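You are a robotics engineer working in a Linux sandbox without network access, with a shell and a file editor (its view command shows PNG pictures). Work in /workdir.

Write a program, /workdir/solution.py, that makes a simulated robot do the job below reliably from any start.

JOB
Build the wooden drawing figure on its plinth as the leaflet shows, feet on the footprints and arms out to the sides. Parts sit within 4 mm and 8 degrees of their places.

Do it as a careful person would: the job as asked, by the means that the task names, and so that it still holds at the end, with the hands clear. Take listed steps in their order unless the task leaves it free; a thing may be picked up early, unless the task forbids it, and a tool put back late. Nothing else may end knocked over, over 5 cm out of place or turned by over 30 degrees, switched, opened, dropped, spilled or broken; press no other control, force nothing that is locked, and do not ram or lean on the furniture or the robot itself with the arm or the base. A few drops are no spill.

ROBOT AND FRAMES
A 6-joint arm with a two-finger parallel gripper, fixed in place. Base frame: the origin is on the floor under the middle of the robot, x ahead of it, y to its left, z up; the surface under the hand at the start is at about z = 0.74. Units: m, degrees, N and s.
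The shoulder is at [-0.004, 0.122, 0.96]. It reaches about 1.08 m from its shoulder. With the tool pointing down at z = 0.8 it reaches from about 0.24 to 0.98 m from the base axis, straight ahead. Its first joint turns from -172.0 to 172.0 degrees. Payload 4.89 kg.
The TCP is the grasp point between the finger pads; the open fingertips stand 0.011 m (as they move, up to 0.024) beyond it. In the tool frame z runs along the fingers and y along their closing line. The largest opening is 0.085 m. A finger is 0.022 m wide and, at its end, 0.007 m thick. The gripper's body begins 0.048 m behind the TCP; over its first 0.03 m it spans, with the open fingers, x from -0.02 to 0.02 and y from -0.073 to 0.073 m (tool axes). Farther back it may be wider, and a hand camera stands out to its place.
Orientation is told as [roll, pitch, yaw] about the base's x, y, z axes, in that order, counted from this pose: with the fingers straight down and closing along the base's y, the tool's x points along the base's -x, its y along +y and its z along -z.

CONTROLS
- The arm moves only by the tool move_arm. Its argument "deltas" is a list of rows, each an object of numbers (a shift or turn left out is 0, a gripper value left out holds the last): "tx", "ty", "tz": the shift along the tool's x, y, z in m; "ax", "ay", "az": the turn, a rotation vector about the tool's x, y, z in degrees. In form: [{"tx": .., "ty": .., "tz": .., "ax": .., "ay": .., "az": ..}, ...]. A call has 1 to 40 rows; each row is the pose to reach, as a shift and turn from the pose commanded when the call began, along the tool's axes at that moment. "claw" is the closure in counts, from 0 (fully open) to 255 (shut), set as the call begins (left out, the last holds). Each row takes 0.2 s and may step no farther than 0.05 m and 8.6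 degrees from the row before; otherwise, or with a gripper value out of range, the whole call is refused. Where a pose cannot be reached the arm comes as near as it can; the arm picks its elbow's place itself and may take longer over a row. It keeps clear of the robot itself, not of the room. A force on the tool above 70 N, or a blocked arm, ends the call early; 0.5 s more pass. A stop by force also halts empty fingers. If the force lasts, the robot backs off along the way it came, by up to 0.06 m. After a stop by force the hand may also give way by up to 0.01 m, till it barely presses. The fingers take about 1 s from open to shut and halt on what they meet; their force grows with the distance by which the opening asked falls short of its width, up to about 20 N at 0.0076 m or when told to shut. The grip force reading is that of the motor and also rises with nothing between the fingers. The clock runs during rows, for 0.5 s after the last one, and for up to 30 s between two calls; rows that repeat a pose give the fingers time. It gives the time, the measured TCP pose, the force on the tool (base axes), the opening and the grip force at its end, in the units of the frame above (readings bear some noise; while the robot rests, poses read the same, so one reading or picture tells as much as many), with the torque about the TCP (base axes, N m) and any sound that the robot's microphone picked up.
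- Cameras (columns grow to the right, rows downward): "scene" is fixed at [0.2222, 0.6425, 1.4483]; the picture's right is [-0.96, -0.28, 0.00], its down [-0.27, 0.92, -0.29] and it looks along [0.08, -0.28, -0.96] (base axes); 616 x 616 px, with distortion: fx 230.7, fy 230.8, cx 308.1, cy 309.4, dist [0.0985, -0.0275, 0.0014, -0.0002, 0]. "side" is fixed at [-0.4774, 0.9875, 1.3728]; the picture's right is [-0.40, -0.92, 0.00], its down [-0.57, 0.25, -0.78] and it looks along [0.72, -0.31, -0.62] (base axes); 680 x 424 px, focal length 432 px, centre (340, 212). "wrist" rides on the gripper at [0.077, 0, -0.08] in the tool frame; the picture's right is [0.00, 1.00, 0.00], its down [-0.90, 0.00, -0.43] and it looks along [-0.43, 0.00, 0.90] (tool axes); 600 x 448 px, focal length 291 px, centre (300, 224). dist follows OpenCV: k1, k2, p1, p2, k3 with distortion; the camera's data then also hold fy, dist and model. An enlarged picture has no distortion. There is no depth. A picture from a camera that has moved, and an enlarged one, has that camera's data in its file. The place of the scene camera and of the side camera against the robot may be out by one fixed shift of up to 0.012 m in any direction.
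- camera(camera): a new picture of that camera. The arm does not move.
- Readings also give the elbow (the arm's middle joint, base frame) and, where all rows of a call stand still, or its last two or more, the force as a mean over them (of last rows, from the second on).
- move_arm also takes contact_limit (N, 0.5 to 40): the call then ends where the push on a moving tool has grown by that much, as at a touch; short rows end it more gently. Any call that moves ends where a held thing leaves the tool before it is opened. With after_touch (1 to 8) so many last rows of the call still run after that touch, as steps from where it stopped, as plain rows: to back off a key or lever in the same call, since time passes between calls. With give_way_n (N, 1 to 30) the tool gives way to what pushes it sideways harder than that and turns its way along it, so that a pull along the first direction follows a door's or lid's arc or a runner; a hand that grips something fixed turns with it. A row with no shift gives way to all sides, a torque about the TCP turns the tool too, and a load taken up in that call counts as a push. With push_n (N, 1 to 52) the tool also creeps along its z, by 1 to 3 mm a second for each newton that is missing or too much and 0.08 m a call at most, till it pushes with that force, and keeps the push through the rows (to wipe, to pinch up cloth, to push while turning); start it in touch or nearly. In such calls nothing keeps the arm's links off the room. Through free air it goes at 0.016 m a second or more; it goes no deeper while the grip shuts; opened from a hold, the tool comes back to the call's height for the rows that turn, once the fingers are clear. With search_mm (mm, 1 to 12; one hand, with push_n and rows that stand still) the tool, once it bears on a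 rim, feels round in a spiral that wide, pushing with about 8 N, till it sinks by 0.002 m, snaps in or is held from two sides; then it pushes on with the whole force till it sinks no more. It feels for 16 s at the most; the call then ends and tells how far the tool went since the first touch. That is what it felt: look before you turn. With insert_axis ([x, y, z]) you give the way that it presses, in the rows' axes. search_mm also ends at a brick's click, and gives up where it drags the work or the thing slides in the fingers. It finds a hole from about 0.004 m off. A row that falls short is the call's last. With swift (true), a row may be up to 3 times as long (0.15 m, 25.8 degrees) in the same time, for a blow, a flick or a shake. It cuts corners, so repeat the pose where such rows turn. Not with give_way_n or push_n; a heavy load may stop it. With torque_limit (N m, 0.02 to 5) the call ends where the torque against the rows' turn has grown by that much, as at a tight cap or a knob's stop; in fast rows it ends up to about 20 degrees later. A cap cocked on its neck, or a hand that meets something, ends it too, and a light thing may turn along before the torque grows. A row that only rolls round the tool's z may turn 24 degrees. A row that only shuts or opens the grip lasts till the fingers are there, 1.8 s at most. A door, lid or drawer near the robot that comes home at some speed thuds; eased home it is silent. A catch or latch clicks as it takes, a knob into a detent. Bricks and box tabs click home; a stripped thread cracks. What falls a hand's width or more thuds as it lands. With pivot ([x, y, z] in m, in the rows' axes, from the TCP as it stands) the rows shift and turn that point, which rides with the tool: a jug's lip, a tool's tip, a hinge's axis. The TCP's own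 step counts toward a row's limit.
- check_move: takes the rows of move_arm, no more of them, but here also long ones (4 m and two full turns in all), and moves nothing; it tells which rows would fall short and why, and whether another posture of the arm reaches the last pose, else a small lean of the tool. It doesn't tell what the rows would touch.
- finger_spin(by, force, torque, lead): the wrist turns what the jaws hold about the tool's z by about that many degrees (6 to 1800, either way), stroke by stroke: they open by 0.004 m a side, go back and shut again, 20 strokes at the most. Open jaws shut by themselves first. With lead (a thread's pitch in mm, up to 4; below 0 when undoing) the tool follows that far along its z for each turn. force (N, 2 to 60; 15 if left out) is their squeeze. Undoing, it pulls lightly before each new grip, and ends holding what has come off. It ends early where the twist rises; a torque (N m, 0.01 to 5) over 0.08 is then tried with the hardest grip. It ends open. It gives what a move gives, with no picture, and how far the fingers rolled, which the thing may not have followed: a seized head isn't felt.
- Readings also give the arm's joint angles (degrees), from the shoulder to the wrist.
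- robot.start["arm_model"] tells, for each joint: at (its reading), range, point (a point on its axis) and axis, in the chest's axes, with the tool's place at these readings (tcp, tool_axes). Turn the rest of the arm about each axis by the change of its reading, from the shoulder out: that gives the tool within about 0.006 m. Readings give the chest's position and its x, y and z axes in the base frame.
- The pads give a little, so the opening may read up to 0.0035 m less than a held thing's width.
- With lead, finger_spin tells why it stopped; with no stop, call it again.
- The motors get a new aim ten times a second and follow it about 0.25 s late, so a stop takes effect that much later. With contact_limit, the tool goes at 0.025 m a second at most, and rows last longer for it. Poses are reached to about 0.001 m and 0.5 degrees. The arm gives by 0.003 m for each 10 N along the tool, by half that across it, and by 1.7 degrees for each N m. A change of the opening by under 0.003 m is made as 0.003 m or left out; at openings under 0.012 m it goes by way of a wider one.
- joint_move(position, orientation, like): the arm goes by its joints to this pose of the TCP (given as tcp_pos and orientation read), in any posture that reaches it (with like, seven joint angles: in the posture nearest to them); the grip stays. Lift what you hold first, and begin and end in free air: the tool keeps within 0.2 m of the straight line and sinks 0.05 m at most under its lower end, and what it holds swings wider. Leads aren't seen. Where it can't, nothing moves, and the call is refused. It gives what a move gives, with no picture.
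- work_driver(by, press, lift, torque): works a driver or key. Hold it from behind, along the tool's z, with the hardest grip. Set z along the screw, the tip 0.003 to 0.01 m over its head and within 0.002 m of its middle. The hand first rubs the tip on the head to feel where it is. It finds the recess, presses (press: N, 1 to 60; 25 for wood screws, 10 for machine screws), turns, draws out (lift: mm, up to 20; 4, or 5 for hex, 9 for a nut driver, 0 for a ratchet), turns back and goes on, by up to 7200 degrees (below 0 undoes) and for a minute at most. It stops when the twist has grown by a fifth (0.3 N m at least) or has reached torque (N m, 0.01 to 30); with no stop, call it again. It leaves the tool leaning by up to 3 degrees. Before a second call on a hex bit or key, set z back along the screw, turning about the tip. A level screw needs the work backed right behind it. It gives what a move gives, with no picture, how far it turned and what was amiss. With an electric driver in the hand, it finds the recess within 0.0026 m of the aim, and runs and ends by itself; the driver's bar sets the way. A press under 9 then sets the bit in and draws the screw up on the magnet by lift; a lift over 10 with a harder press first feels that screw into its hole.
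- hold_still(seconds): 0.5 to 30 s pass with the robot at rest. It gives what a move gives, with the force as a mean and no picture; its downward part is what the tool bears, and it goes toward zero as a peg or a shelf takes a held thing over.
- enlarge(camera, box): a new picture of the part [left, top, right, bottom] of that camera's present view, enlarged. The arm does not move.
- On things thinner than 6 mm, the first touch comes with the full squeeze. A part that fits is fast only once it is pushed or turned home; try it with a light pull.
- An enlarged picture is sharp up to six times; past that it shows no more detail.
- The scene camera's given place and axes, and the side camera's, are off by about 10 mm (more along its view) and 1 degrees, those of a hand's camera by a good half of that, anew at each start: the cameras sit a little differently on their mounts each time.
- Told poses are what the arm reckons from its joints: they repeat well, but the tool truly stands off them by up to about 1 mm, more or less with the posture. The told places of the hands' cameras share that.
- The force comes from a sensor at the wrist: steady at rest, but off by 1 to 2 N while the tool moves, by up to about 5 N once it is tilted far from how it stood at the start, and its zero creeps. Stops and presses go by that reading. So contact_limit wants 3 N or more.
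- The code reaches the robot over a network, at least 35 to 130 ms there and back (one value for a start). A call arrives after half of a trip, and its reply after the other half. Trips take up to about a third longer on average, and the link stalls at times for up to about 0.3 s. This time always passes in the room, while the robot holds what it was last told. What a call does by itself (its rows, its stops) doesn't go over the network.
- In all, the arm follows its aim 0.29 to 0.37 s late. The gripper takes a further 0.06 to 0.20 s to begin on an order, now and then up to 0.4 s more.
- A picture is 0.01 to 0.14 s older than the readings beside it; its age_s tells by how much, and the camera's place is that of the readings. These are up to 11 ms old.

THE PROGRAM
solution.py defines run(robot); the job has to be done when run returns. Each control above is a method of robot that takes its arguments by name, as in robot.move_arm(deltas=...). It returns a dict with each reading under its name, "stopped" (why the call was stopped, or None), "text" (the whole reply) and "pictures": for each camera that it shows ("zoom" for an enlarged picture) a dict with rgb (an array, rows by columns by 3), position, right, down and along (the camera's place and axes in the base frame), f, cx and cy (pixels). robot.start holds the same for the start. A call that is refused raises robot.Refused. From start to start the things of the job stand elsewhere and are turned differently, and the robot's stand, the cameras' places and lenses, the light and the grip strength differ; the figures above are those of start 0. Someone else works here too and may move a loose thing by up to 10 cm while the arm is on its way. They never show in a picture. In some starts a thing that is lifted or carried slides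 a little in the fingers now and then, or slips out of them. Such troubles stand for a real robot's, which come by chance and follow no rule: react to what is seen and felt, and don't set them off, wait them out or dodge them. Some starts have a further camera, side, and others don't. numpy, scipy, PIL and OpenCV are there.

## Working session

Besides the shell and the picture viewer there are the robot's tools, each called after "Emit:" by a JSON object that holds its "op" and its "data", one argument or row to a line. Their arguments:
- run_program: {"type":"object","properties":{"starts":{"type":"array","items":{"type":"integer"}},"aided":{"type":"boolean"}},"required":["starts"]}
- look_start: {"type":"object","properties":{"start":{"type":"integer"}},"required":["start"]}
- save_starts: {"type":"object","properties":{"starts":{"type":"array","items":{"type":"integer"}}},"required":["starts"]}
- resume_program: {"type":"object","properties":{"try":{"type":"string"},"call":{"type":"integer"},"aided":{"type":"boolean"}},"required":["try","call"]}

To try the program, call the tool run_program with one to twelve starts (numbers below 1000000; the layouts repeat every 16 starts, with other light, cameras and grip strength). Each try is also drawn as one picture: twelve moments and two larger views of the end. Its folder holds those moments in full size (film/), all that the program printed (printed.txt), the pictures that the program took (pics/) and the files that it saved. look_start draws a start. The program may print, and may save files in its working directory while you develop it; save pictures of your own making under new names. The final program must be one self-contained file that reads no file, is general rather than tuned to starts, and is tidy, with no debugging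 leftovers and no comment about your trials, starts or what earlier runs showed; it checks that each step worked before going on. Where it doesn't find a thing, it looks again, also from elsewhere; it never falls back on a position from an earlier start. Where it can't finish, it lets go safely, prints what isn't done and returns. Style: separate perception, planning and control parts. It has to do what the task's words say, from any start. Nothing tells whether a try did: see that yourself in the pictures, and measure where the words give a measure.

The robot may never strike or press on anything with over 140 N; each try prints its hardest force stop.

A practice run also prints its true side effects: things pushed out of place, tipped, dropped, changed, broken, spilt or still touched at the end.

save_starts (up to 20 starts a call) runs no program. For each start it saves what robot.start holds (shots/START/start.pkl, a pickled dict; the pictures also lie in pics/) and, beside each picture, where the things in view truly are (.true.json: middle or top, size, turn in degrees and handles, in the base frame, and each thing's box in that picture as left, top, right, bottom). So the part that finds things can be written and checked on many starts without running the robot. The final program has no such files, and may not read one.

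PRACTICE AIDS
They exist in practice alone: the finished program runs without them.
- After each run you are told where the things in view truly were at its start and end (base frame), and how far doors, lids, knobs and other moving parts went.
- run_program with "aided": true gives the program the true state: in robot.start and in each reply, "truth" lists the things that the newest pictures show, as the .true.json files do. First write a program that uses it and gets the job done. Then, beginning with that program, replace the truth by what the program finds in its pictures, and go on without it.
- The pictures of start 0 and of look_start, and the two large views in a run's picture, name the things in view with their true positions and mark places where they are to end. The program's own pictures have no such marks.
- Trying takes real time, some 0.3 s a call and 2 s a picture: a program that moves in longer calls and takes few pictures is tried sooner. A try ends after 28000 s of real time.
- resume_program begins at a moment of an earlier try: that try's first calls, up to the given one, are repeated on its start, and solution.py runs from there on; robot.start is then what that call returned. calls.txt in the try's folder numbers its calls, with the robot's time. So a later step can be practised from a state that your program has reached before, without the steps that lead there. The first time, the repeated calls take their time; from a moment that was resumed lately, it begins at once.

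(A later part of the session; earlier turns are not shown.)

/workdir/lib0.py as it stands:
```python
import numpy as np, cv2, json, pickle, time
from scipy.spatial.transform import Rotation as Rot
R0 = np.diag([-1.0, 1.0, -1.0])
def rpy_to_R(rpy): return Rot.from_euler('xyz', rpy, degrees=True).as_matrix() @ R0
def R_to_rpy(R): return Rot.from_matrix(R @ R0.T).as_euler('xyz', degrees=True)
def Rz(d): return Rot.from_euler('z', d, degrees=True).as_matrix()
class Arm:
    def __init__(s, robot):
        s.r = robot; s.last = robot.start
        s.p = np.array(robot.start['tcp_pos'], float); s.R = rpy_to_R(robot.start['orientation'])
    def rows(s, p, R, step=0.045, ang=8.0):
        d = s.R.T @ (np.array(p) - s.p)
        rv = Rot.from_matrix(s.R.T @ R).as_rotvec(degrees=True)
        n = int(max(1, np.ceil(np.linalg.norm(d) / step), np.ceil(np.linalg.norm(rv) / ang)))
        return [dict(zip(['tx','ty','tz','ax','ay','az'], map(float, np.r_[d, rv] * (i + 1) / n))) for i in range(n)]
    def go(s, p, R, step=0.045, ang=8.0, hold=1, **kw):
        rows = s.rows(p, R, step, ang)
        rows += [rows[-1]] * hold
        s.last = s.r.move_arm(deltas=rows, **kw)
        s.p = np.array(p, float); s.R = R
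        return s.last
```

Emit:
{"op": "run_program", "data": {
  "starts": [6],
  "aided": true
}}

```text
start 6: the program ran to its end; ended at 4 s after 9 calls; force stops 0; side effects: none; picture: runs/002_start6/film.png
truly, at the start (base frame, m): wooden foot middle [0.175, 0.869, 0.757], turned 42.0 degrees; wooden foot middle [0.092, 0.672, 0.757], turned 81.0 degrees; wooden shin middle [0.259, 0.63, 0.749], turned 103.0 degrees; wooden shin middle [0.547, 0.561, 0.775], turned 149.0 degrees; wooden thigh middle [0.113, 0.753, 0.779], turned -121.0 degrees; wooden thigh middle [0.43, 0.742, 0.751], turned -47.0 degrees; wooden pelvis middle [0.216, 0.552, 0.767], turned -47.0 degrees; wooden chest middle [0.112, 0.961, 0.779], turned -66.0 degrees; wooden head middle [0.294, 0.502, 0.76], turned 140.0 degrees; wooden upper arm middle [0.221, 0.912, 0.753], turned 160.0 degrees; wooden upper arm middle [0.366, 0.438, 0.753], turned -165.0 degrees; wooden forearm middle [0.411, 0.603, 0.787], turned -35.0 degrees; wooden forearm middle [0.489, 0.622, 0.787], turned -35.0 degrees; peg board middle [0.407, 0.642, 0.751], turned -35.0 degrees; figure plinth middle [0.237, 0.746, 0.755], turned -45.0 degrees
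truly, at the end (base frame, m): wooden foot middle [0.175, 0.869, 0.757], turned 42.0 degrees; wooden foot middle [0.092, 0.672, 0.757], turned 81.0 degrees; wooden shin middle [0.259, 0.63, 0.749], turned 103.0 degrees; wooden shin middle [0.547, 0.561, 0.775], turned 149.0 degrees; wooden thigh middle [0.113, 0.753, 0.779], turned -121.0 degrees; wooden thigh middle [0.43, 0.742, 0.751], turned -47.0 degrees; wooden pelvis middle [0.216, 0.552, 0.767], turned -47.0 degrees; wooden chest middle [0.112, 0.961, 0.779], turned -66.0 degrees; wooden head middle [0.294, 0.502, 0.76], turned 140.0 degrees; wooden upper arm middle [0.221, 0.912, 0.753], turned 160.0 degrees; wooden upper arm middle [0.366, 0.438, 0.753], turned -165.0 degrees; wooden forearm middle [0.411, 0.603, 0.787], turned -35.0 degrees; wooden forearm middle [0.489, 0.622, 0.787], turned -35.0 degrees; figure plinth middle [0.237, 0.746, 0.755], turned -45.0 degrees; peg board middle [0.407, 0.642, 0.751], turned -35.0 degrees; leaflet middle [0.492, 0.935, 0.873], turned -45.0 degrees
-0.3574, -0.3362]), 'along': array([ 0.311 ,  0.1276, -0.9418]), 'f': 657.4, 'cx': 631.9, 'cy': 636.0, 'age_s': 0.023, 'rgb': (616, 616, 3)}
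time: 2.2
tcp_pos: [0.3597, 0.6801, 1.0002]
orientation: [0.1, 0.1, 45.1]
contact_force: [0.1, 0.5, -0.3]
ft_torque: [-0.06, 0.02, 0.01]
opening: 0.0853
grasp_force: 0.1
joint angles: [55.8, 35.1, 0.0, 64.5, 99.5, 89.9, 10.7]
elbow: [0.192, 0.2059, 1.308]
joints allow a turn about the tool's z of: [160.0, -180.0]
chest position: [0.0001, 0.0, 0.9601]
chest axes: [[1.0, 0.0001, 0.0], [-0.0001, 1.0, 0.0], [0.0, 0.0, 1.0]] dict_keys(['stopped', 'text', 'time', 'tcp_pos', 'orientation', 'contact_force', 'ft_torque', 'opening', 'grasp_force', 'joint angles', 'elbow', "joints allow a turn about the tool's z of", 'chest position', 'chest axes', 'truth', 'pictures']) dict_keys([])
taken dict_keys(['stopped', 'text', 'taken', 'truth', 'pictures'])
time: 4.2
tcp_pos: [0.3397, 0.7199, 0.9303]
orientation: [0.1, -34.9, 45.0]
contact_force: [0.4, -0.7, 0.4]
ft_torque: [0.12, 0.1, 0.1]
opening: 0.0853
grasp_force: 0.0
joint angles: [61.7, 34.2, 0.0, 93.2, 161.2, 99.4, 13.8]
elbow: [0.167, 0.2141, 1.3111]
joints allow a turn about the tool's z of: [160.0, -180.0]
chest position: [0.0001, 0.0, 0.9601]
chest axes: [[1.0, 0.0, 0.0], [0.0, 1.0, 0.0], [0.0, 0.0, 1.0]]
2.99 times; it has an f, cx and cy of its own
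{'position': array([0.2624, 0.6423, 0.9525]), 'right': array([-0.7096,  0.7046,  0.0024]), 'down': array([0.3505, 0.3501, 0.8687]), 'along': array([ 0.6112,  0.6173, -0.4954]), 'f': 868.4, 'cx': 598.7, 'cy': 669.0, 'age_s': 0.022, 'rgb': (448, 600, 3)}
2.99 times; it has an f, cx and cy of its own
{'position': array([0.2624, 0.6423, 0.9525]), 'right': array([-0.7096,  0.7046,  0.0024]), 'down': array([0.3505, 0.3501, 0.8687]), 'along': array([ 0.6112,  0.6173, -0.4954]), 'f': 868.4, 'cx': 1.3, 'cy': 669.0, 'age_s': 0.015, 'rgb': (448, 600, 3)}
2.99 times; it has an f, cx and cy of its own
{'position': array([0.2624, 0.6423, 0.9524]), 'right': array([-0.7096,  0.7046,  0.0024]), 'down': array([0.3505, 0.3501, 0.8686]), 'along': array([ 0.6112,  0.6173, -0.4954]), 'f': 868.4, 'cx': 598.7, 'cy': 310.6, 'age_s': 0.042, 'rgb': (448, 600, 3)}
2.99 times; it has an f, cx and cy of its own
{'position': array([0.2624, 0.6423, 0.9524]), 'right': array([-0.7096,  0.7046,  0.0024]), 'down': array([0.3506, 0.3501, 0.8686]), 'along': array([ 0.6112,  0.6173, -0.4954]), 'f': 868.4, 'cx': 1.3, 'cy': 310.6, 'age_s': 0.026, 'rgb': (448, 600, 3)}
```

```bash
cd /workdir && ls -R runs/002_start6 | head -60; cat runs/002_start6/calls.txt; head -c 1500 runs/002_start6/printed.txt | head -3; grep -n "camera'" runs/002_start6/printed.txt | cut -c1-500; cat runs/002_start6/pics/*zoom.json | head -c 600
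```

```text
runs/002_start6:
calls.txt
film
film.png
pics
printed.txt
solution.py

runs/002_start6/film:
00_0s.png
01_0s.png
02_0s.png
03_0s.png
04_0s.png
05_0s.png
06_4s.png
07_4s.png
08_4s.png
09_4s.png
10_4s.png
11_4s.png

runs/002_start6/pics:
000_scene.json
000_scene.png
000_side.json
000_side.png
000_wrist.json
000_wrist.png
001_zoom.json
001_zoom.png
003_wrist.json
003_wrist.png
005_wrist.json
005_wrist.png
006_zoom.json
006_zoom.png
007_zoom.json
007_zoom.png
008_zoom.json
008_zoom.png
009_zoom.json
009_zoom.png
1 0.1 s enlarge
2 2.2 s move_arm
3 2.3 s camera
4 4.2 s move_arm
5 4.3 s camera
6 4.3 s enlarge
7 4.4 s enlarge
8 4.4 s enlarge
9 4.5 s enlarge
dict_keys(['stopped', 'text', 'time', 'tcp_pos', 'orientation', 'contact_force', 'ft_torque', 'opening', 'grasp_force', 'joint angles', 'elbow', 'chest position', 'chest axes', 'truth', 'pictures', 'arm_model'])
[{'name': 'wooden foot', 'centre': [0.175, 0.869, 0.757], 'size': [0.021, 0.042, 0.034], 'yaw': 42.0, 'tilt': 0, 'foot_top_z': [0.74, 0.773]}, {'name': 'wooden foot', 'centre': [0.092, 0.672, 0.757], 'size': [0.021, 0.042, 0.034], 'yaw': 81.0, 'tilt': 0, 'foot_top_z': [0.74, 0.773]}, {'name': 'wooden shin', 'centre': [0.259, 0.63, 0.749], 'size': [0.018, 0.018, 0.07], 'yaw': 103.0, 'tilt': 86, 'foot_top_z': [0.734, 0.764]}, {'name': 'wooden shin', 'centre': [0.547, 0.561, 0.775], 'size': [0.018, 0.018, 0.07], 'yaw': 149.0, 'tilt': 0, 'foot_top_z': [0.74, 0.81]}, {'name': 'wooden thigh', 'centre': [0.113, 0.753, 0.779], 'size': [0.024, 0.024, 0.078], 'yaw': -121.0, 'tilt': 0, 'foot_top_z': [0.74, 0.818]}, {'name': 'wooden thigh', 'centre': [0.43, 0.742, 0.751], 'size': [0.024, 0.024, 0.078], 'yaw': -47.0, 'tilt': 86, 'foot_top_z': [0.734, 0.769]}, {'name': 'wooden pelvis', 'centre': [0.216, 0.552, 0.767],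 'size': [0.054, 0.032, 0.054], 'yaw': -47.0, 'tilt': 0, 'foot_top_z': [0.74, 0.794]}, {'name': 'wooden chest', 'centre': [0.112, 0.961, 0.779], 'size': [0.088, 0.033, 0.078], 'yaw': -66.0, 'tilt': 0, 'foot_top_z': [0.74, 0.817]}, {'name': 'wooden head', 'centre': [0.294, 0.502, 0.76], 'size': [0.03, 0.03, 0.04], 'yaw': 140.0, 'tilt': 0, 'foot_top_z': [0.74, 0.78]}, {'{"position": [0.2284, 0.5034, 1.2887], "right": [0.3795, -0.9252, 0.0], "down": [-0.8714, -0.3574, -0.3362], "along": [0.311, 0.1276, -0.9418], "f": 657.4, "cx": 631.9, "cy": 636.0, "age_s": 0.023}{"position": [0.2624, 0.6423, 0.9525], "right": [-0.7096, 0.7046, 0.0024], "down": [0.3505, 0.3501, 0.8687], "along": [0.6112, 0.6173, -0.4954], "f": 868.4, "cx": 598.7, "cy": 669.0, "age_s": 0.022}{"position": [0.2624, 0.6423, 0.9525], "right": [-0.7096, 0.7046, 0.0024], "down": [0.3505, 0.3501, 0.8687], "along": [0.6112, 0.6173, -0.4954], "f": 868.4, "cx": 1.3, "cy": 669.0, "age_s": 0.015}{"positio
```

View /workdir/runs/002_start6/film.png

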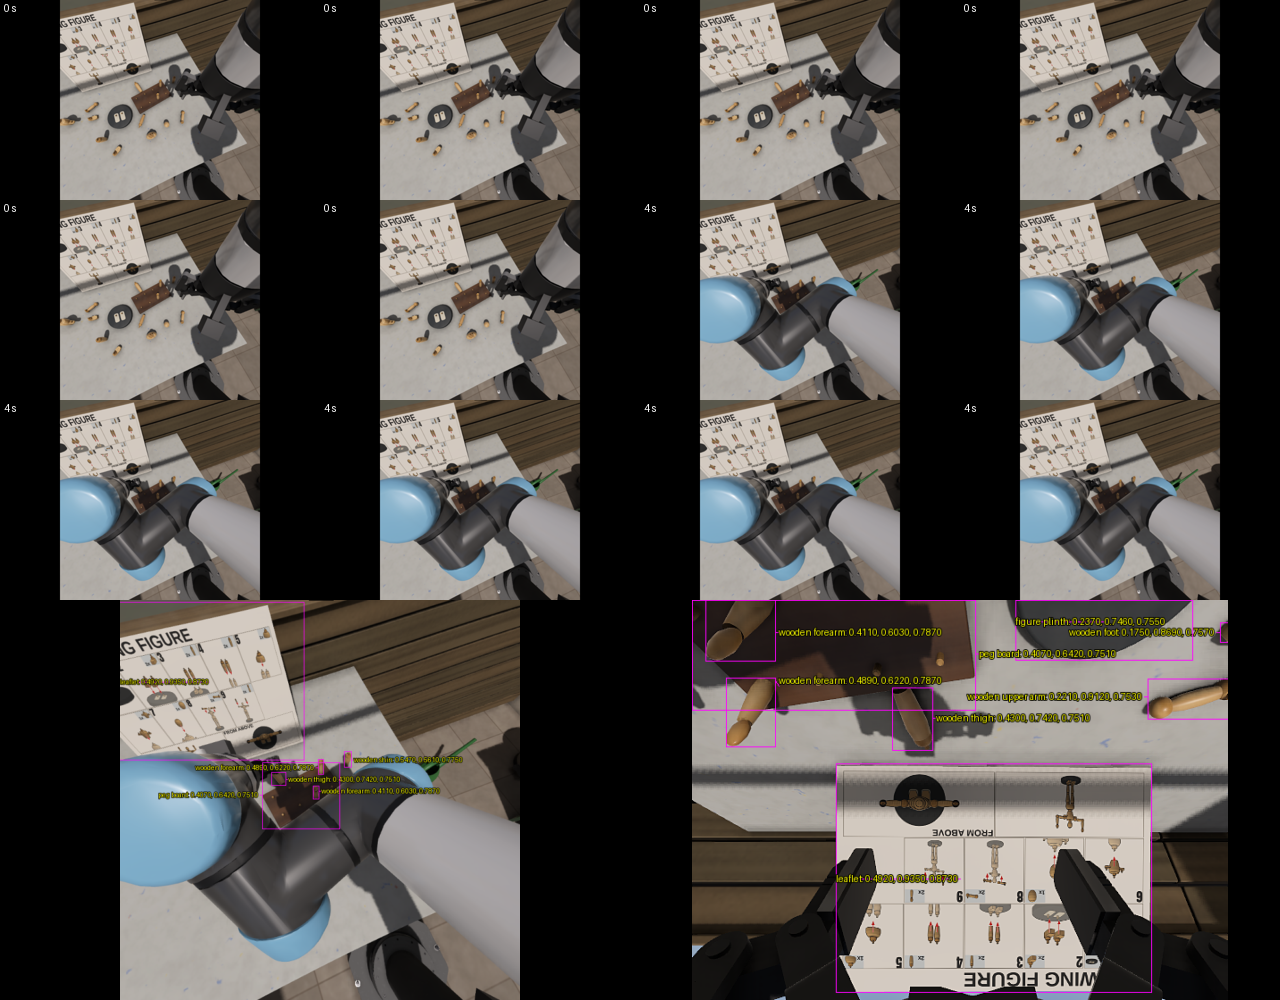

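```bash
cd /workdir && cat lib0.py > solution.py; cat >> solution.py <<'EOF'

C = np.array([[0,1,0],[-0.9033,0,-0.429],[-0.429,0,0.9033]]).T
def proj(p, X):
    d = np.array(X) - p['position']
    z = d @ p['along']
    return np.array([p['cx'] + p['f']*(d@p['right'])/z, p['cy'] + p['f']*(d@p['down'])/z]), z
def zoom(robot, p, X, size, name):
    uv, z = proj(p, X)
    h = size/2*p['f']/z
    r = robot.enlarge(camera='wrist', box=[uv[0]-h*4/3, uv[1]-h, uv[0]+h*4/3, uv[1]+h])
    q = r['pictures']['zoom']
    cv2.imwrite(name+'.png', q['rgb'][::-1,::-1,::-1])
    print(name, r['text'])
    return q
def run(robot):
    a = Arm(robot)
    r = a.go([0.30,0.72,1.02], Rz(45) @ R0)
    R = Rz(45) @ Rot.from_euler('y', -50, degrees=True).as_matrix() @ R0
    r = a.go([0.36,0.80,1.04], R)
    print(r['text'])
    p = robot.camera(camera='wrist')['pictures']['wrist']
    cv2.imwrite('full.png', p['rgb'][::-1,::-1,::-1])
    c = np.array([0.492,0.935,0.873]); u = np.array([0.7071,-0.7071,0]); w = np.array([0.193*0.7071,0.193*0.7071,0.265]); w/=np.linalg.norm(w)
    for j,dy in enumerate([0.075,-0.015,-0.11]):
        for i,dx in enumerate([-0.14,0,0.14]):
            try: zoom(robot,p,c+u*dx+w*dy,0.115,f'leaf{j}{i}')
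            except Exception as e: print(e)
EOF
```

```text
(no output)
```

Emit:
{"op": "run_program", "data": {
  "starts": [6],
  "aided": true
}}

```text
start 6: the program ran to its end; ended at 5 s after 12 calls; force stops 0; side effects: none; picture: runs/003_start6/film.png
truly, at the start (base frame, m): wooden foot middle [0.175, 0.869, 0.757], turned 42.0 degrees; wooden foot middle [0.092, 0.672, 0.757], turned 81.0 degrees; wooden shin middle [0.259, 0.63, 0.749], turned 103.0 degrees; wooden shin middle [0.547, 0.561, 0.775], turned 149.0 degrees; wooden thigh middle [0.113, 0.753, 0.779], turned -121.0 degrees; wooden thigh middle [0.43, 0.742, 0.751], turned -47.0 degrees; wooden pelvis middle [0.216, 0.552, 0.767], turned -47.0 degrees; wooden chest middle [0.112, 0.961, 0.779], turned -66.0 degrees; wooden head middle [0.294, 0.502, 0.76], turned 140.0 degrees; wooden upper arm middle [0.221, 0.912, 0.753], turned 160.0 degrees; wooden upper arm middle [0.366, 0.438, 0.753], turned -165.0 degrees; wooden forearm middle [0.411, 0.603, 0.787], turned -35.0 degrees; wooden forearm middle [0.489, 0.622, 0.787], turned -35.0 degrees; peg board middle [0.407, 0.642, 0.751], turned -35.0 degrees; figure plinth middle [0.237, 0.746, 0.755], turned -45.0 degrees
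truly, at the end (base frame, m): wooden foot middle [0.175, 0.869, 0.757], turned 42.0 degrees; wooden foot middle [0.092, 0.672, 0.757], turned 81.0 degrees; wooden shin middle [0.259, 0.63, 0.749], turned 103.0 degrees; wooden shin middle [0.547, 0.561, 0.775], turned 149.0 degrees; wooden thigh middle [0.113, 0.753, 0.779], turned -121.0 degrees; wooden thigh middle [0.43, 0.742, 0.751], turned -47.0 degrees; wooden pelvis middle [0.216, 0.552, 0.767], turned -47.0 degrees; wooden chest middle [0.112, 0.961, 0.779], turned -66.0 degrees; wooden head middle [0.294, 0.502, 0.76], turned 140.0 degrees; wooden upper arm middle [0.221, 0.912, 0.753], turned 160.0 degrees; wooden upper arm middle [0.366, 0.438, 0.753], turned -165.0 degrees; wooden forearm middle [0.411, 0.603, 0.787], turned -35.0 degrees; wooden forearm middle [0.489, 0.622, 0.787], turned -35.0 degrees; leaflet middle [0.492, 0.935, 0.873], turned -45.0 degrees; figure plinth middle [0.237, 0.746, 0.755], turned -45.0 degrees; peg board middle [0.407, 0.642, 0.751], turned -35.0 degrees
time: 4.7
tcp_pos: [0.3597, 0.7997, 1.0394]
orientation: [0.1, -50.0, 45.1]
contact_force: [-0.9, -1.5, -0.5]
ft_torque: [0.25, -0.08, 0.11]
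opening: 0.0853
grasp_force: 0.1
joint angles: [64.6, 37.6, 0.0, 79.1, 165.0, 104.8, 12.9]
elbow: [0.1648, 0.2369, 1.297]
joints allow a turn about the tool's z of: [160.0, -180.0]
chest position: [0.0001, 0.0, 0.9601]
chest axes: [[1.0, 0.0, 0.0], [0.0, 1.0, 0.0], [0.0, 0.0, 1.0]]
leaf00 4.81 times; it has an f, cx and cy of its own
leaf01 4.81 times; it has an f, cx and cy of its own
leaf02 4.80 times; it has an f, cx and cy of its own
leaf10 4.37 times; it has an f, cx and cy of its own
leaf11 4.36 times; it has an f, cx and cy of its own
leaf12 4.35 times; it has an f, cx and cy of its own
-13.567204548039093 is not a number from 0 to 448
-14.042063365472046 is not a number from 0 to 448
-14.518864013619755 is not a number from 0 to 448
```

```bash
cd /workdir && ls runs/003_start6 && python3 -c "
import cv2,numpy as np,glob
d='runs/003_start6/'
import os
f=lambda n: cv2.imread(glob.glob(d+'**/'+n,recursive=True)[0])
cv2.imwrite('v/leaf.png',np.vstack([np.hstack([f(f'leaf{j}{i}.png') for i in range(3)]) for j in range(2)]))
"
```

```text
calls.txt
film
film.png
full.png
leaf00.png
leaf01.png
leaf02.png
leaf10.png
leaf11.png
leaf12.png
pics
printed.txt
solution.py
```

View /workdir/v/leaf.png

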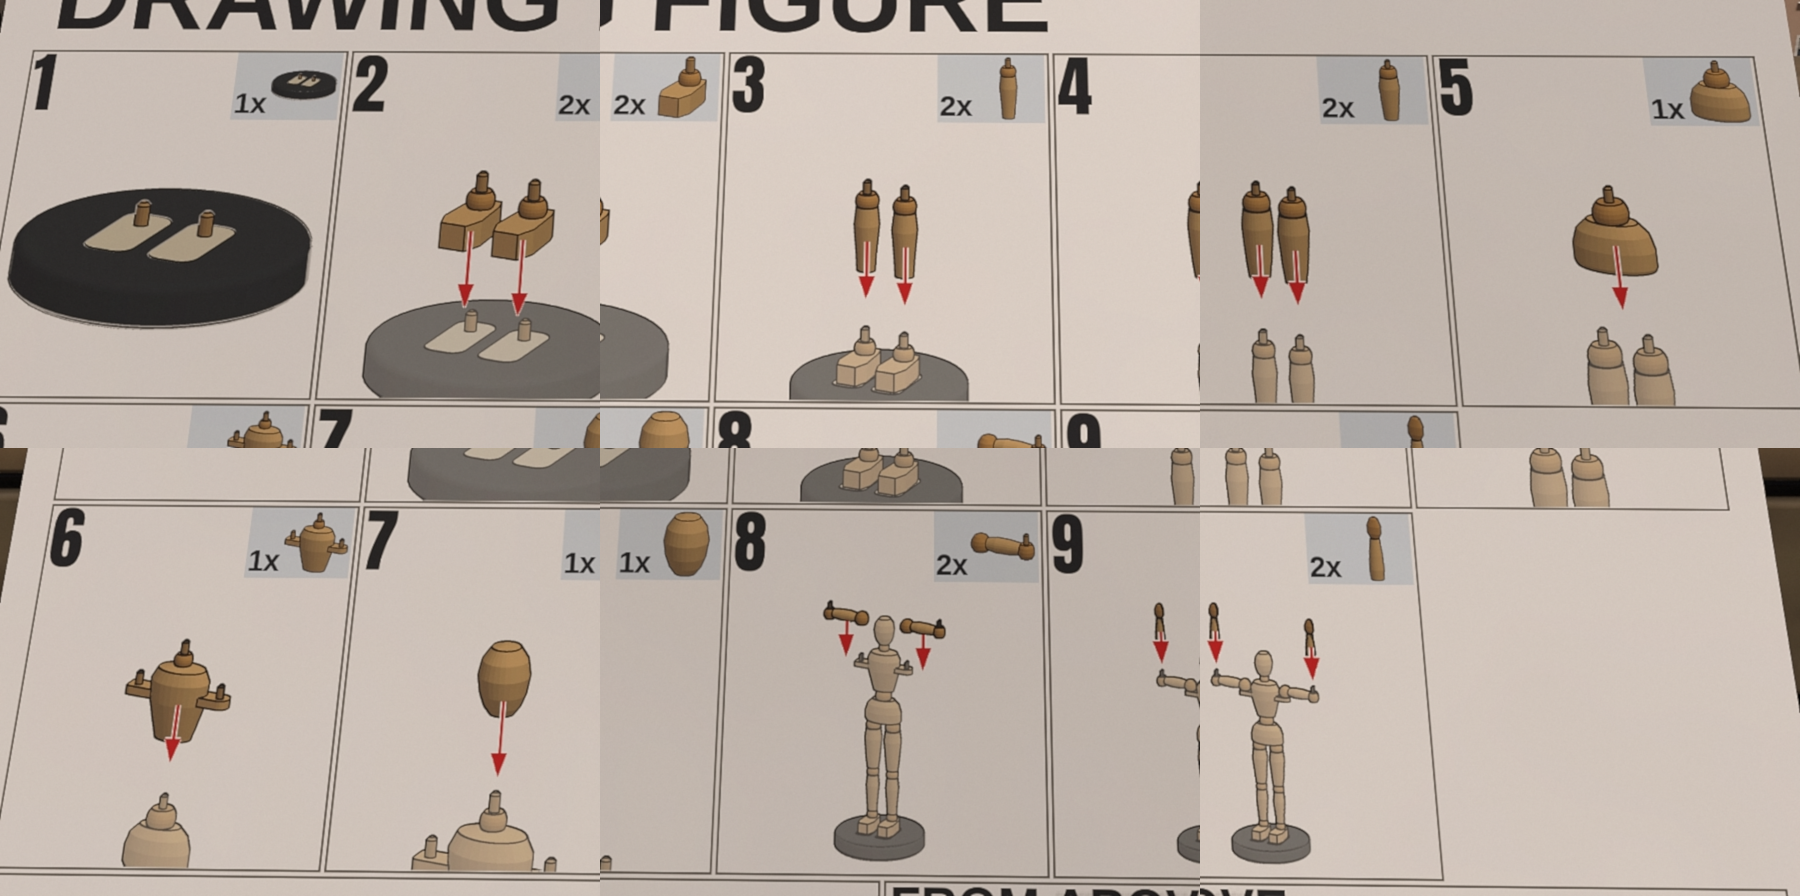

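```bash
cd /workdir
cat lib0.py > solution.py; cat >> solution.py <<'EOF'

C = np.array([[0,1,0],[-0.9033,0,-0.429],[-0.429,0,0.9033]]).T
def proj(p, X):
    d = np.array(X) - p['position']
    z = d @ p['along']
    return np.array([p['cx'] + p['f']*(d@p['right'])/z, p['cy'] + p['f']*(d@p['down'])/z]), z
LOG=[]
def zoom(robot, a, p, X, size, name):
    uv, z = proj(p, X)
    h = max(size/2*p['f']/z, 448/12)
    r = robot.enlarge(camera='wrist', box=[uv[0]-h*600/448, uv[1]-h, uv[0]+h*600/448, uv[1]+h])
    q = r['pictures']['zoom']
    LOG.append((name, q, {k:a.last[k] for k in ('tcp_pos','orientation','joint angles')}, X))
    return q
def look_at(target, dist, az, el):
    c, s_ = np.cos(np.radians(el)), np.sin(np.radians(el))
    along = np.array([c*np.cos(np.radians(az)), c*np.sin(np.radians(az)), -s_])
    right = -np.array([np.sin(np.radians(az)), -np.cos(np.radians(az)), 0])
    down = np.cross(along, right)
    R = np.array([right, down, along]).T @ C.T
    R = Rot.from_matrix(R).as_matrix()
    cam = np.array(target) - along*dist
    return cam - R @ np.array([0.077,0,-0.08]), R
def view(robot, a, X, dist, az, el, size, name):
    p, R = look_at(X, dist, az, el)
    if np.linalg.norm(p-a.p) > 0.05:
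        a.go([a.p[0],a.p[1],max(a.p[2],0.93)], a.R, hold=0)
        a.go([p[0],p[1],max(p[2],0.93)], R, hold=0)
    r = a.go(p, R, hold=2)
    if r['stopped'] or np.linalg.norm(np.array(r['tcp_pos'])-p)>0.003: print(name, az, el, r['text'])
    pos = a.p + a.R @ [0.077,0,-0.08]; ax = a.R @ C
    pic = dict(position=pos, right=ax[:,0], down=ax[:,1], along=ax[:,2], f=290.8, cx=300, cy=224)
    return zoom(robot, a, pic, X, size, name)
def run(robot):
    a = Arm(robot)
    T = {}
    for t in robot.start['truth']: T.setdefault(t['name'].replace('wooden ',''), []).append(t)
    X = T['figure plinth'][0]['centre']
    for az,el,d in [(45,64.6,0.22),(135,64.6,0.22),(190,64.6,0.22),(135,64.6,0.3),(45,35,0.24),(-45,64.6,0.22),(-100,64.6,0.22),(0,40,0.24),(90,40,0.24),(45,85,0.24)]:
        view(robot,a,X,d,az,el,0.135,'plinth')
    view(robot,a,[0.244,0.753,0.765],0.2,45,40,0.05,'pegs')
    for name,i,size in [('foot',1,0.06),('thigh',0,0.09),('pelvis',0,0.07),('head',0,0.05),('upper arm',1,0.07),('forearm',0,0.08),('shin',1,0.08),('chest',0,0.1),('shin',0,0.07),('thigh',1,0.07)]:
        t = T[name][i]; X = t['centre']
        base = np.degrees(np.arctan2(X[1],X[0]))
        azs = [(t['yaw']+k*90-base+180)%360-180+base for k in range(4)]
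        azs = sorted(azs, key=lambda z: abs(z-base))[:2]
        for az in azs:
            view(robot,a,X,0.27,az,22,size,name+str(i))
        view(robot,a,X,0.2,azs[0],45,size,name+str(i))
        view(robot,a,X,0.24,azs[0],80,size,name+str(i))
    pickle.dump((LOG,T), open('log.pkl','wb'))
EOF
```

```text
(no output)
```

Emit:
{"op": "run_program", "data": {
  "starts": [6],
  "aided": true
}}

```text
start 6: the program ran to its end; ended at 264 s after 198 calls; force stops 2, the hardest at 78 N; side effects: none; picture: runs/004_start6/film.png
truly, at the start (base frame, m): wooden foot middle [0.175, 0.869, 0.757], turned 42.0 degrees; wooden foot middle [0.092, 0.672, 0.757], turned 81.0 degrees; wooden shin middle [0.259, 0.63, 0.749], turned 103.0 degrees; wooden shin middle [0.547, 0.561, 0.775], turned 149.0 degrees; wooden thigh middle [0.113, 0.753, 0.779], turned -121.0 degrees; wooden thigh middle [0.43, 0.742, 0.751], turned -47.0 degrees; wooden pelvis middle [0.216, 0.552, 0.767], turned -47.0 degrees; wooden chest middle [0.112, 0.961, 0.779], turned -66.0 degrees; wooden head middle [0.294, 0.502, 0.76], turned 140.0 degrees; wooden upper arm middle [0.221, 0.912, 0.753], turned 160.0 degrees; wooden upper arm middle [0.366, 0.438, 0.753], turned -165.0 degrees; wooden forearm middle [0.411, 0.603, 0.787], turned -35.0 degrees; wooden forearm middle [0.489, 0.622, 0.787], turned -35.0 degrees; peg board middle [0.407, 0.642, 0.751], turned -35.0 degrees; figure plinth middle [0.237, 0.746, 0.755], turned -45.0 degrees
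truly, at the end (base frame, m): wooden foot middle [0.175, 0.869, 0.757], turned 42.0 degrees; wooden foot middle [0.092, 0.672, 0.757], turned 81.0 degrees; wooden shin middle [0.259, 0.63, 0.749], turned 103.0 degrees; wooden shin middle [0.547, 0.561, 0.775], turned 149.0 degrees; wooden thigh middle [0.113, 0.753, 0.779], turned -121.0 degrees; wooden thigh middle [0.43, 0.742, 0.751], turned -47.0 degrees; wooden pelvis middle [0.225, 0.489, 0.767], turned -42.0 degrees; wooden chest middle [0.112, 0.961, 0.779], turned -66.0 degrees; wooden head middle [0.431, 0.515, 0.754], turned 113.0 degrees; wooden upper arm middle [0.221, 0.912, 0.753], turned 160.0 degrees; wooden upper arm middle [0.366, 0.438, 0.753], turned -165.0 degrees; wooden forearm middle [0.411, 0.603, 0.787], turned -35.0 degrees; wooden forearm middle [0.489, 0.622, 0.787], turned -35.0 degrees; leaflet middle [0.492, 0.936, 0.873], turned -45.0 degrees; figure plinth middle [0.237, 0.746, 0.755], turned -45.0 degrees; peg board middle [0.407, 0.642, 0.751], turned -35.0 degrees
198]
orientation: [0.2, 7.0, 105.1]
contact_force: [-0.3, 0.3, -0.1]
mean force: [-0.28, 0.75, -0.19]
ft_torque: [-0.03, -0.05, 0.02]
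opening: 0.0853
grasp_force: 0.1
joint angles: [68.7, 46.9, 0.0, 70.5, 111.6, 93.9, -36.2]
elbow: [0.1658, 0.292, 1.2502]
joints allow a turn about the tool's z of: [210.0, -130.0]
chest position: [0.0001, 0.0, 0.9601]
chest axes: [[1.0, 0.0, 0.0], [0.0, 1.0, 0.0], [0.0, 0.0, 1.0]]
stops so far: 2, the hardest at 78 N
thigh1 43.0 22 time: 247.4
tcp_pos: [0.2863, 0.7413, 0.7758]
orientation: [10.7, -46.3, 37.7]
contact_force: [-0.4, -2.4, 0.6]
mean force: [-0.54, -2.05, 0.47]
ft_torque: [0.24, 0.04, 0.17]
opening: 0.0853
grasp_force: 0.1
joint angles: [66.3, 53.6, 0.0, 98.0, 198.0, 100.2, 19.7]
elbow: [0.1909, 0.316, 1.2121]
joints allow a turn about the tool's z of: [150.0, -190.0]
chest position: [0.0001, 0.0, 0.9601]
chest axes: [[1.0, 0.0, 0.0], [0.0, 1.0, 0.0], [0.0, 0.0, 1.0]]
stops so far: 2, the hardest at 78 N
thigh1 133.0 22 time: 253.3
tcp_pos: [0.4831, 0.7428, 0.7681]
orientation: [-6.8, -49.5, 139.9]
contact_force: [-1.1, -1.2, 1.3]
mean force: [-1.01, -0.68, 1.26]
ft_torque: [0.1, -0.17, -0.09]
opening: 0.0853
grasp_force: 0.0
joint angles: [38.4, 63.1, 0.0, 61.5, 121.5, 40.2, -99.8]
elbow: [0.353, 0.241, 1.1521]
joints allow a turn about the tool's z of: [270.0, -70.0]
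chest position: [0.0001, -0.0001, 0.9601]
chest axes: [[1.0, 0.0, 0.0001], [0.0, 1.0, 0.0001], [-0.0001, -0.0001, 1.0]]
stops so far: 2, the hardest at 78 N
thigh1 43.0 45 time: 259.2
tcp_pos: [0.3547, 0.8102, 0.7803]
orientation: [8.0, -23.5, 42.4]
contact_force: [-0.4, -1.2, 0.0]
mean force: [0.07, -0.67, 0.06]
ft_torque: [0.18, -0.04, 0.04]
opening: 0.0853
grasp_force: 0.0
joint angles: [61.0, 55.6, 0.0, 72.5, 152.8, 89.7, 17.0]
elbow: [0.224, 0.3101, 1.2]
joints allow a turn about the tool's z of: [150.0, -190.0]
chest position: [0.0001, 0.0, 0.9601]
chest axes: [[1.0, 0.0, 0.0], [0.0, 1.0, 0.0], [0.0, 0.0, 1.0]]
stops so far: 2, the hardest at 78 N
thigh1 43.0 80 time: 263.5
tcp_pos: [0.3916, 0.8385, 0.83]
orientation: [7.4, 6.4, 46.2]
contact_force: [-0.4, 0.2, -0.1]
mean force: [-0.16, 0.6, -0.23]
ft_torque: [-0.04, -0.07, 0.01]
opening: 0.0853
grasp_force: 0.0
joint angles: [57.6, 77.2, 0.0, 9.6, 81.9, 81.4, 11.4]
elbow: [0.276, 0.353, 1.0541]
joints allow a turn about the tool's z of: [160.0, -180.0]
chest position: [0.0001, 0.0, 0.9601]
chest axes: [[1.0, 0.0, 0.0], [0.0, 1.0, 0.0], [0.0, 0.0, 1.0]]
stops so far: 2, the hardest at 78 N
```

```bash
cd /workdir && head -c 2500 runs/004_start6/printed.txt; grep -n -i "stop\|short" runs/004_start6/printed.txt | grep -v "so far" | head; python3 -c "
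import pickle,numpy as np,cv2
L,T=pickle.load(open('runs/004_start6/log.pkl','rb'))
for i,(n,q,a,X) in enumerate(L): print(i,n,a['tcp_pos'],a['orientation'],a['joint angles'],q['f'])
ims=[cv2.resize(q['rgb'][::-1,::-1,::-1],(200,149),interpolation=cv2.INTER_AREA) for n,q,a,X in L]
while len(ims)%8: ims.append(ims[0]*0)
cv2.imwrite('v/a.png',np.vstack([np.hstack(ims[i:i+8]) for i in range(0,len(ims),8)]))
" | cut -c1-120 | head -32
```

```text
chest0 114.00000000000001 80 time: 220.4
tcp_pos: [0.1197, 0.9386, 0.9187]
orientation: [-0.2, -9.5, 114.0]
contact_force: [-0.1, -0.6, 0.3]
mean force: [-0.01, -0.5, 0.04]
ft_torque: [0.06, -0.02, 0.02]
opening: 0.0853
grasp_force: 0.1
joint angles: [76.7, 75.9, 0.0, 2.2, 85.8, 84.4, -36.9]
elbow: [0.1481, 0.4031, 1.0631]
joints allow a turn about the tool's z of: [210.0, -130.0]
chest position: [0.0001, 0.0, 0.9601]
chest axes: [[1.0, 0.0, 0.0], [0.0, 1.0, 0.0], [0.0, 0.0, 1.0]]
shin0 103.00000000000001 22 time: 225.7
tcp_pos: [0.2529, 0.5891, 0.7552]
orientation: [0.0, -50.1, 105.3]
contact_force: [-1.7, -3.7, 6.0]
ft_torque: [0.04, 0.03, -0.04]
opening: 0.0857
grasp_force: 1.4
joint angles: [43.1, 47.1, 0.0, 124.3, 200.6, 47.2, -50.6]
elbow: [0.2829, 0.2179, 1.2488]
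joints allow a turn about the tool's z of: [220.0, -120.0]
chest position: [-0.0, -0.0001, 0.9601]
chest axes: [[1.0, -0.0001, 0.0002], [0.0001, 1.0, 0.0002], [-0.0002, -0.0002, 1.0]]
stops so far: 2, the hardest at 78 N
stopped in row 3: the force on the tool passed its limit at 78 N (the readings are from after the stop); the commanded pose is now the measured one
shin0 13.000000000000014 22 time: 231.7
tcp_pos: [0.0832, 0.6856, 0.7742]
orientation: [11.4, -41.8, 7.7]
contact_force: [-0.2, -1.9, 0.8]
mean force: [-0.21, -1.45, 0.75]
ft_torque: [0.26, 0.09, 0.2]
opening: 0.0853
grasp_force: 0.0
joint angles: [89.4, 47.7, 0.0, 100.2, 169.4, 128.1, 69.8]
elbow: [0.0558, 0.3139, 1.2461]
joints allow a turn about the tool's z of: [100.0, -240.0]
chest position: [0.0001, 0.0, 0.9601]
chest axes: [[1.0, 0.0, 0.0], [0.0, 1.0, 0.0], [0.0, 0.0, 1.0]]
stops so far: 2, the hardest at 78 N
shin0 103.00000000000001 45 time: 237.6
tcp_pos: [0.2297, 0.6826, 0.7684]
orientation: [-0.6, -28.1, 105.4]
contact_force: [1.0, -1.8, 6.9]
mean force: [1.07, -1.81, 4.56]
ft_torque: [0.18, -0.35, -0.1]
opening: 0.0857
grasp_force: 1.4
joint angles: [58.2, 41.9, 0.0, 105.3, 167.6, 70.2, -43.5]
elbow: [0.2039, 0.2449, 1.2761]
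joints allow a turn about the tool's z of: [210.0, -130.0]
chest position: [0.0001, -0.0002, 0.9601]
chest axes: [[1.0, 0.0, 0.0], [0.0, 1.0, 0.0002], [0.0, -0.0002, 1.0]]
stops so far: 2, the hardest at 78 N
shin0 103.00000000000001 80 time: 241.9
tcp_pos: [0.2169, 0.7264, 0.8198]
orientation: [0.2, 7.0, 105.1]
contact_force: [-0.3, 0.3, -0.1]
mean force: [-0.28, 0.75, -0.19]
ft_torque: [-0.03, -0.05, 0.02]
opening: 0.0853
grasp_force: 0.1
joint angles: [68.7, 46.9, 0.0, 70.5, 111.6, 93.9, -36.27:stopped in row 3: the force on the tool passed its limit at 78 N (the readings are from after the stop); the commanded pose is now the measured one
0 plinth [0.2243, 0.7337, 0.8736] [0.0, 0.0, 44.9] [67.1, 41.7, 0.0, 72.7, 114.4, 90.0, 22.2] 729.9
1 plinth [0.249, 0.7335, 0.8738] [0.2, 0.0, 135.0] [65.3, 42.5, 0.0, 71.2, 113.5, 89.9, -69.6] 729.9
2 plinth [0.2544, 0.7488, 0.874] [0.3, 0.0, -170.1] [65.5, 44.7, 0.0, 67.0, 111.5, 90.1, -124.3] 729.9
3 plinth [0.2733, 0.7091, 0.946] [0.0, -0.2, 135.1] [62.8, 36.5, 0.0, 70.3, 106.9, 89.8, -72.4] 995.7
4 plinth [0.173, 0.682, 0.8608] [0.1, -29.6, 45.1] [74.3, 32.7, 0.0, 105.1, 164.3, 103.8, 25.8] 796.2
5 plinth [0.2245, 0.7584, 0.8736] [0.0, -0.1, -45.0] [67.9, 45.0, 0.0, 66.8, 111.7, 90.1, 112.8] 729.9
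6 plinth [0.2398, 0.763, 0.8736] [0.0, 0.0, -99.8] [66.9, 46.1, 0.0, 64.8, 110.8, 90.0, 166.7] 729.9
7 plinth [0.1563, 0.7456, 0.8684] [0.0, -24.4, -0.2] [79.9, 43.2, 0.0, 75.6, 123.2, 114.1, 79.2] 796.2
8 plinth [0.2368, 0.6658, 0.8682] [-0.3, -24.5, 90.1] [59.7, 29.3, 0.0, 106.0, 157.0, 78.1, -28.1] 796.2
9 plinth [0.253, 0.7628, 0.8924] [-0.2, 20.5, 45.0] [64.0, 59.2, 0.0, 34.5, 74.2, 83.7, 17.9] 796.2
10 pegs [0.209, 0.7176, 0.853] [0.2, -24.5, 45.1] [71.2, 36.9, 0.0, 95.6, 154.8, 100.4, 24.0] 1744.5
11 foot1 [0.0699, 0.534, 0.8511] [-0.3, -42.6, 81.1] [71.5, 25.5, 0.0, 141.1, 208.8, 83.8, -7.1] 1744.5
12 foot1 [0.2297, 0.6499, 0.8513] [-0.2, -42.6, 171.1] [51.1, 40.1, 0.0, 83.0, 98.6, 54.0, -128.0] 1744.5
13 foot1 [0.0853, 0.6305, 0.8492] [0.0, -19.6, 80.9] [74.6, 25.9, 0.0, 113.7, 159.1, 87.9, -5.9] 1493.6
14 foot1 [0.0937, 0.6824, 0.8958] [-0.1, 15.3, 80.8] [76.3, 39.4, 0.0, 70.5, 94.6, 91.3, -4.3] 1744.5
15 thigh0 [0.0407, 0.6332, 0.8736] [0.0, -42.7, 59.0] [86.5, 30.0, 0.0, 120.1, 189.4, 108.3, 21.0] 1342.9
16 thigh0 [0.2329, 0.6809, 0.8731] [0.3, -42.7, 148.8] [50.8, 36.2, 0.0, 91.3, 119.8, 47.9, -101.1] 1342.9
17 thigh0 [0.0909, 0.717, 0.8712] [-0.1, -19.8, 59.0] [79.1, 33.5, 0.0, 95.7, 147.8, 96.8, 18.9] 995.7
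18 thigh0 [0.1182, 0.7624, 0.9176] [0.0, 15.4, 59.1] [74.3, 50.3, 0.0, 47.8, 83.2, 86.0, 14.6] 1194.9
19 pelvis0 [0.1139, 0.4565, 0.8618] [0.0, -42.6, 42.9] [78.5, 20.1, 0.0, 145.3, 202.2, 113.2, 27.8] 1727.3
20 pelvis0 [0.3111, 0.4498, 0.8612] [-0.4, -42.7, 133.4] [26.4, 17.0, 0.0, 123.4, 125.8, 49.4, -112.3] 1727.3
21 pelvis0 [0.1854, 0.5235, 0.8591] [0.0, -19.8, 43.0] [65.5, 16.5, 0.0, 126.3, 161.1, 97.4, 21.4] 1279.0
22 pelvis0 [0.2243, 0.5591, 0.9061] [0.0, 15.3, 43.1] [58.6, 25.0, 0.0, 92.4, 102.6, 85.9, 15.0] 1535.7
23 head0 [0.2038, 0.3949, 0.8546] [-0.1, -42.7, 50.2] [52.3, 21.1, 0.0, 157.4, 221.2, 91.6, 1.6] 1744.5
24 head0 [0.4007, 0.4123, 0.8548] [-0.2, -42.8, 140.3] [19.4, 23.8, 0.0, 110.5, 109.1, 54.3, -129.1] 1744.5
25 head0 [0.267, 0.4694, 0.852] [0.0, -19.5, 50.2] [51.3, 14.0, 0.0, 132.2, 165.6, 90.4, 1.1] 1744.5
26 head0 [0.3011, 0.5109, 0.8993] [0.0, 15.3, 50.2] [50.9, 24.0, 0.0, 94.9, 103.6, 89.8, 0.7] 1744.5
27 upper arm1 [0.2314, 0.4019, 0.8472] [0.2, -42.4, 14.8] [65.9, 21.1, 0.0, 145.0, 196.1, 121.5, 42.4] 1727.3
28 upper arm1 [0.4015, 0.3034, 0.848] [-0.3, -42.7, 105.3] [1.6, 10.8, 0.0, 136.8, 135.6, 48.7, -108.2] 1727.3
29 upper arm1 [0.3253, 0.4271, 0.8454] [0.0, -19.6, 15.3] [47.8, 15.3, 0.0, 130.9, 162.9, 100.4, 31.0] 1279.0
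30 upper arm1 [0.3772, 0.4408, 0.8919] [0.3, 15.4, 15.3] [37.2, 20.6, 0.0, 101.5, 107.8, 84.0, 21.3] 1535.7
31 forearm0 [0.331, 0.4885, 0.8818] [0.0, -42.5, 55.0] [43.7, 20.9, 0.0, 137.1, 199.9, 82.4, -8.4] 1511.1
```

View /workdir/v/a.png

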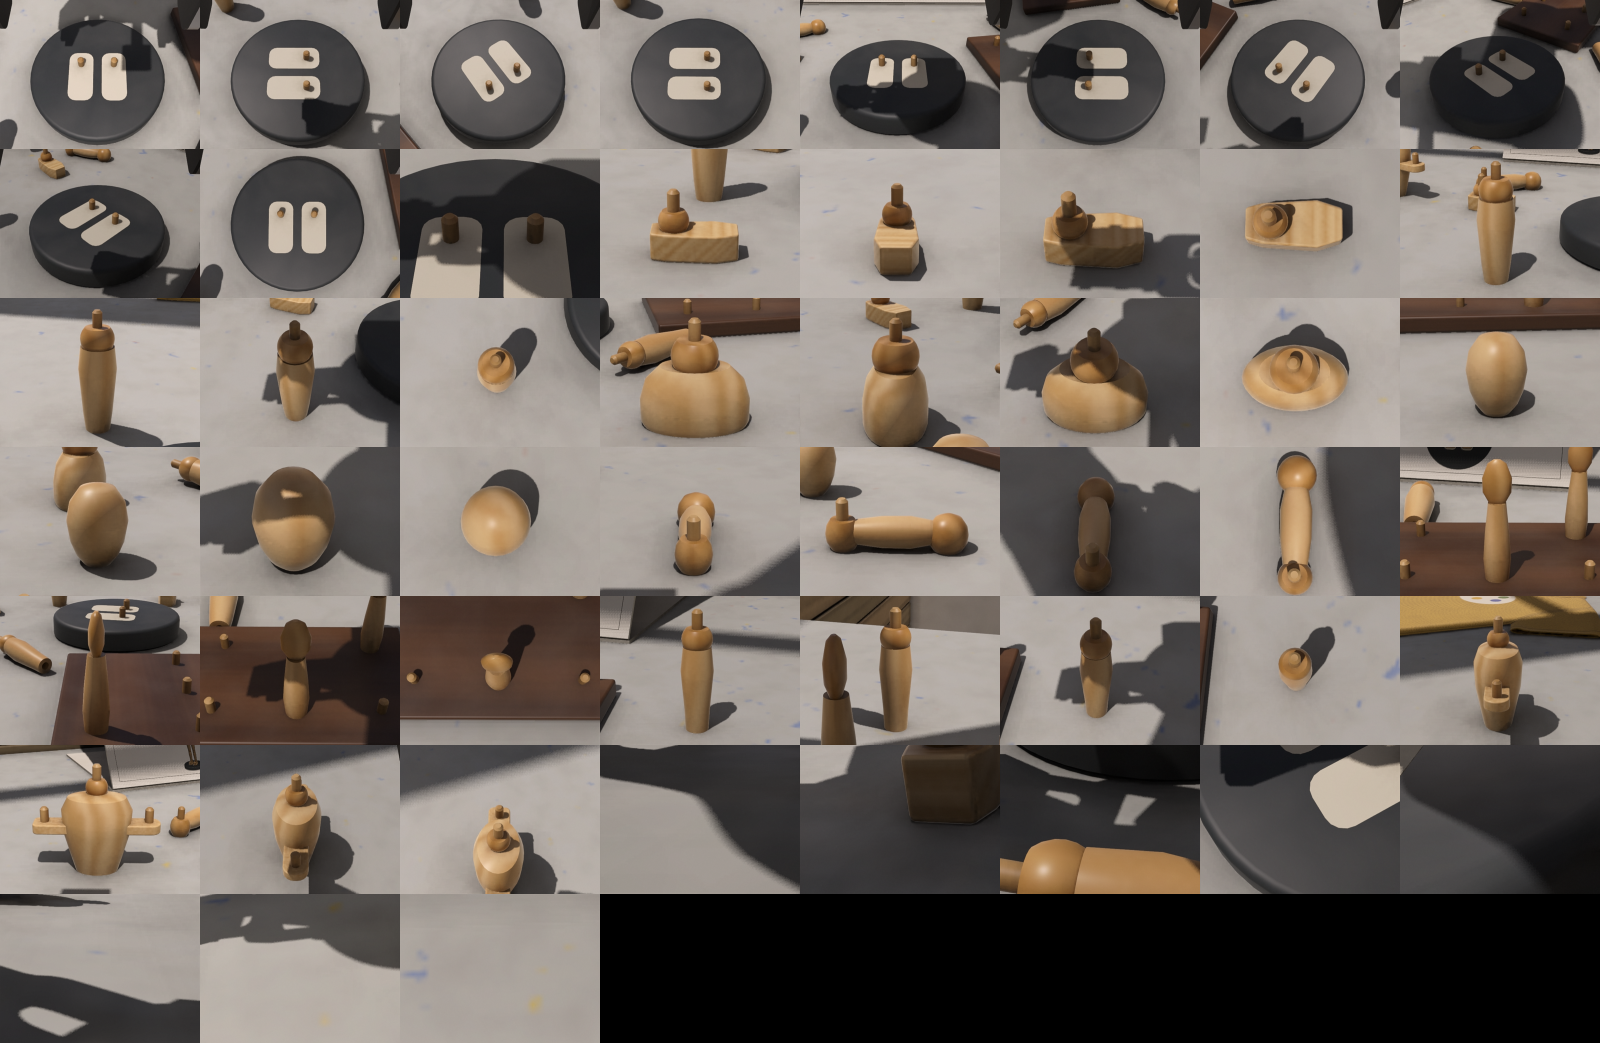

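```bash
cd /workdir && python3 -c "
import pickle,numpy as np,cv2
L,T=pickle.load(open('runs/004_start6/log.pkl','rb'))
f=lambda i: L[i][1]['rgb'][::-1,::-1,::-1]
cv2.imwrite('v/a.png',np.vstack([np.hstack([f(i) for i in r]) for r in [(11,14,19),(28,40,10)]]))
"
```

```text
(no output)
```

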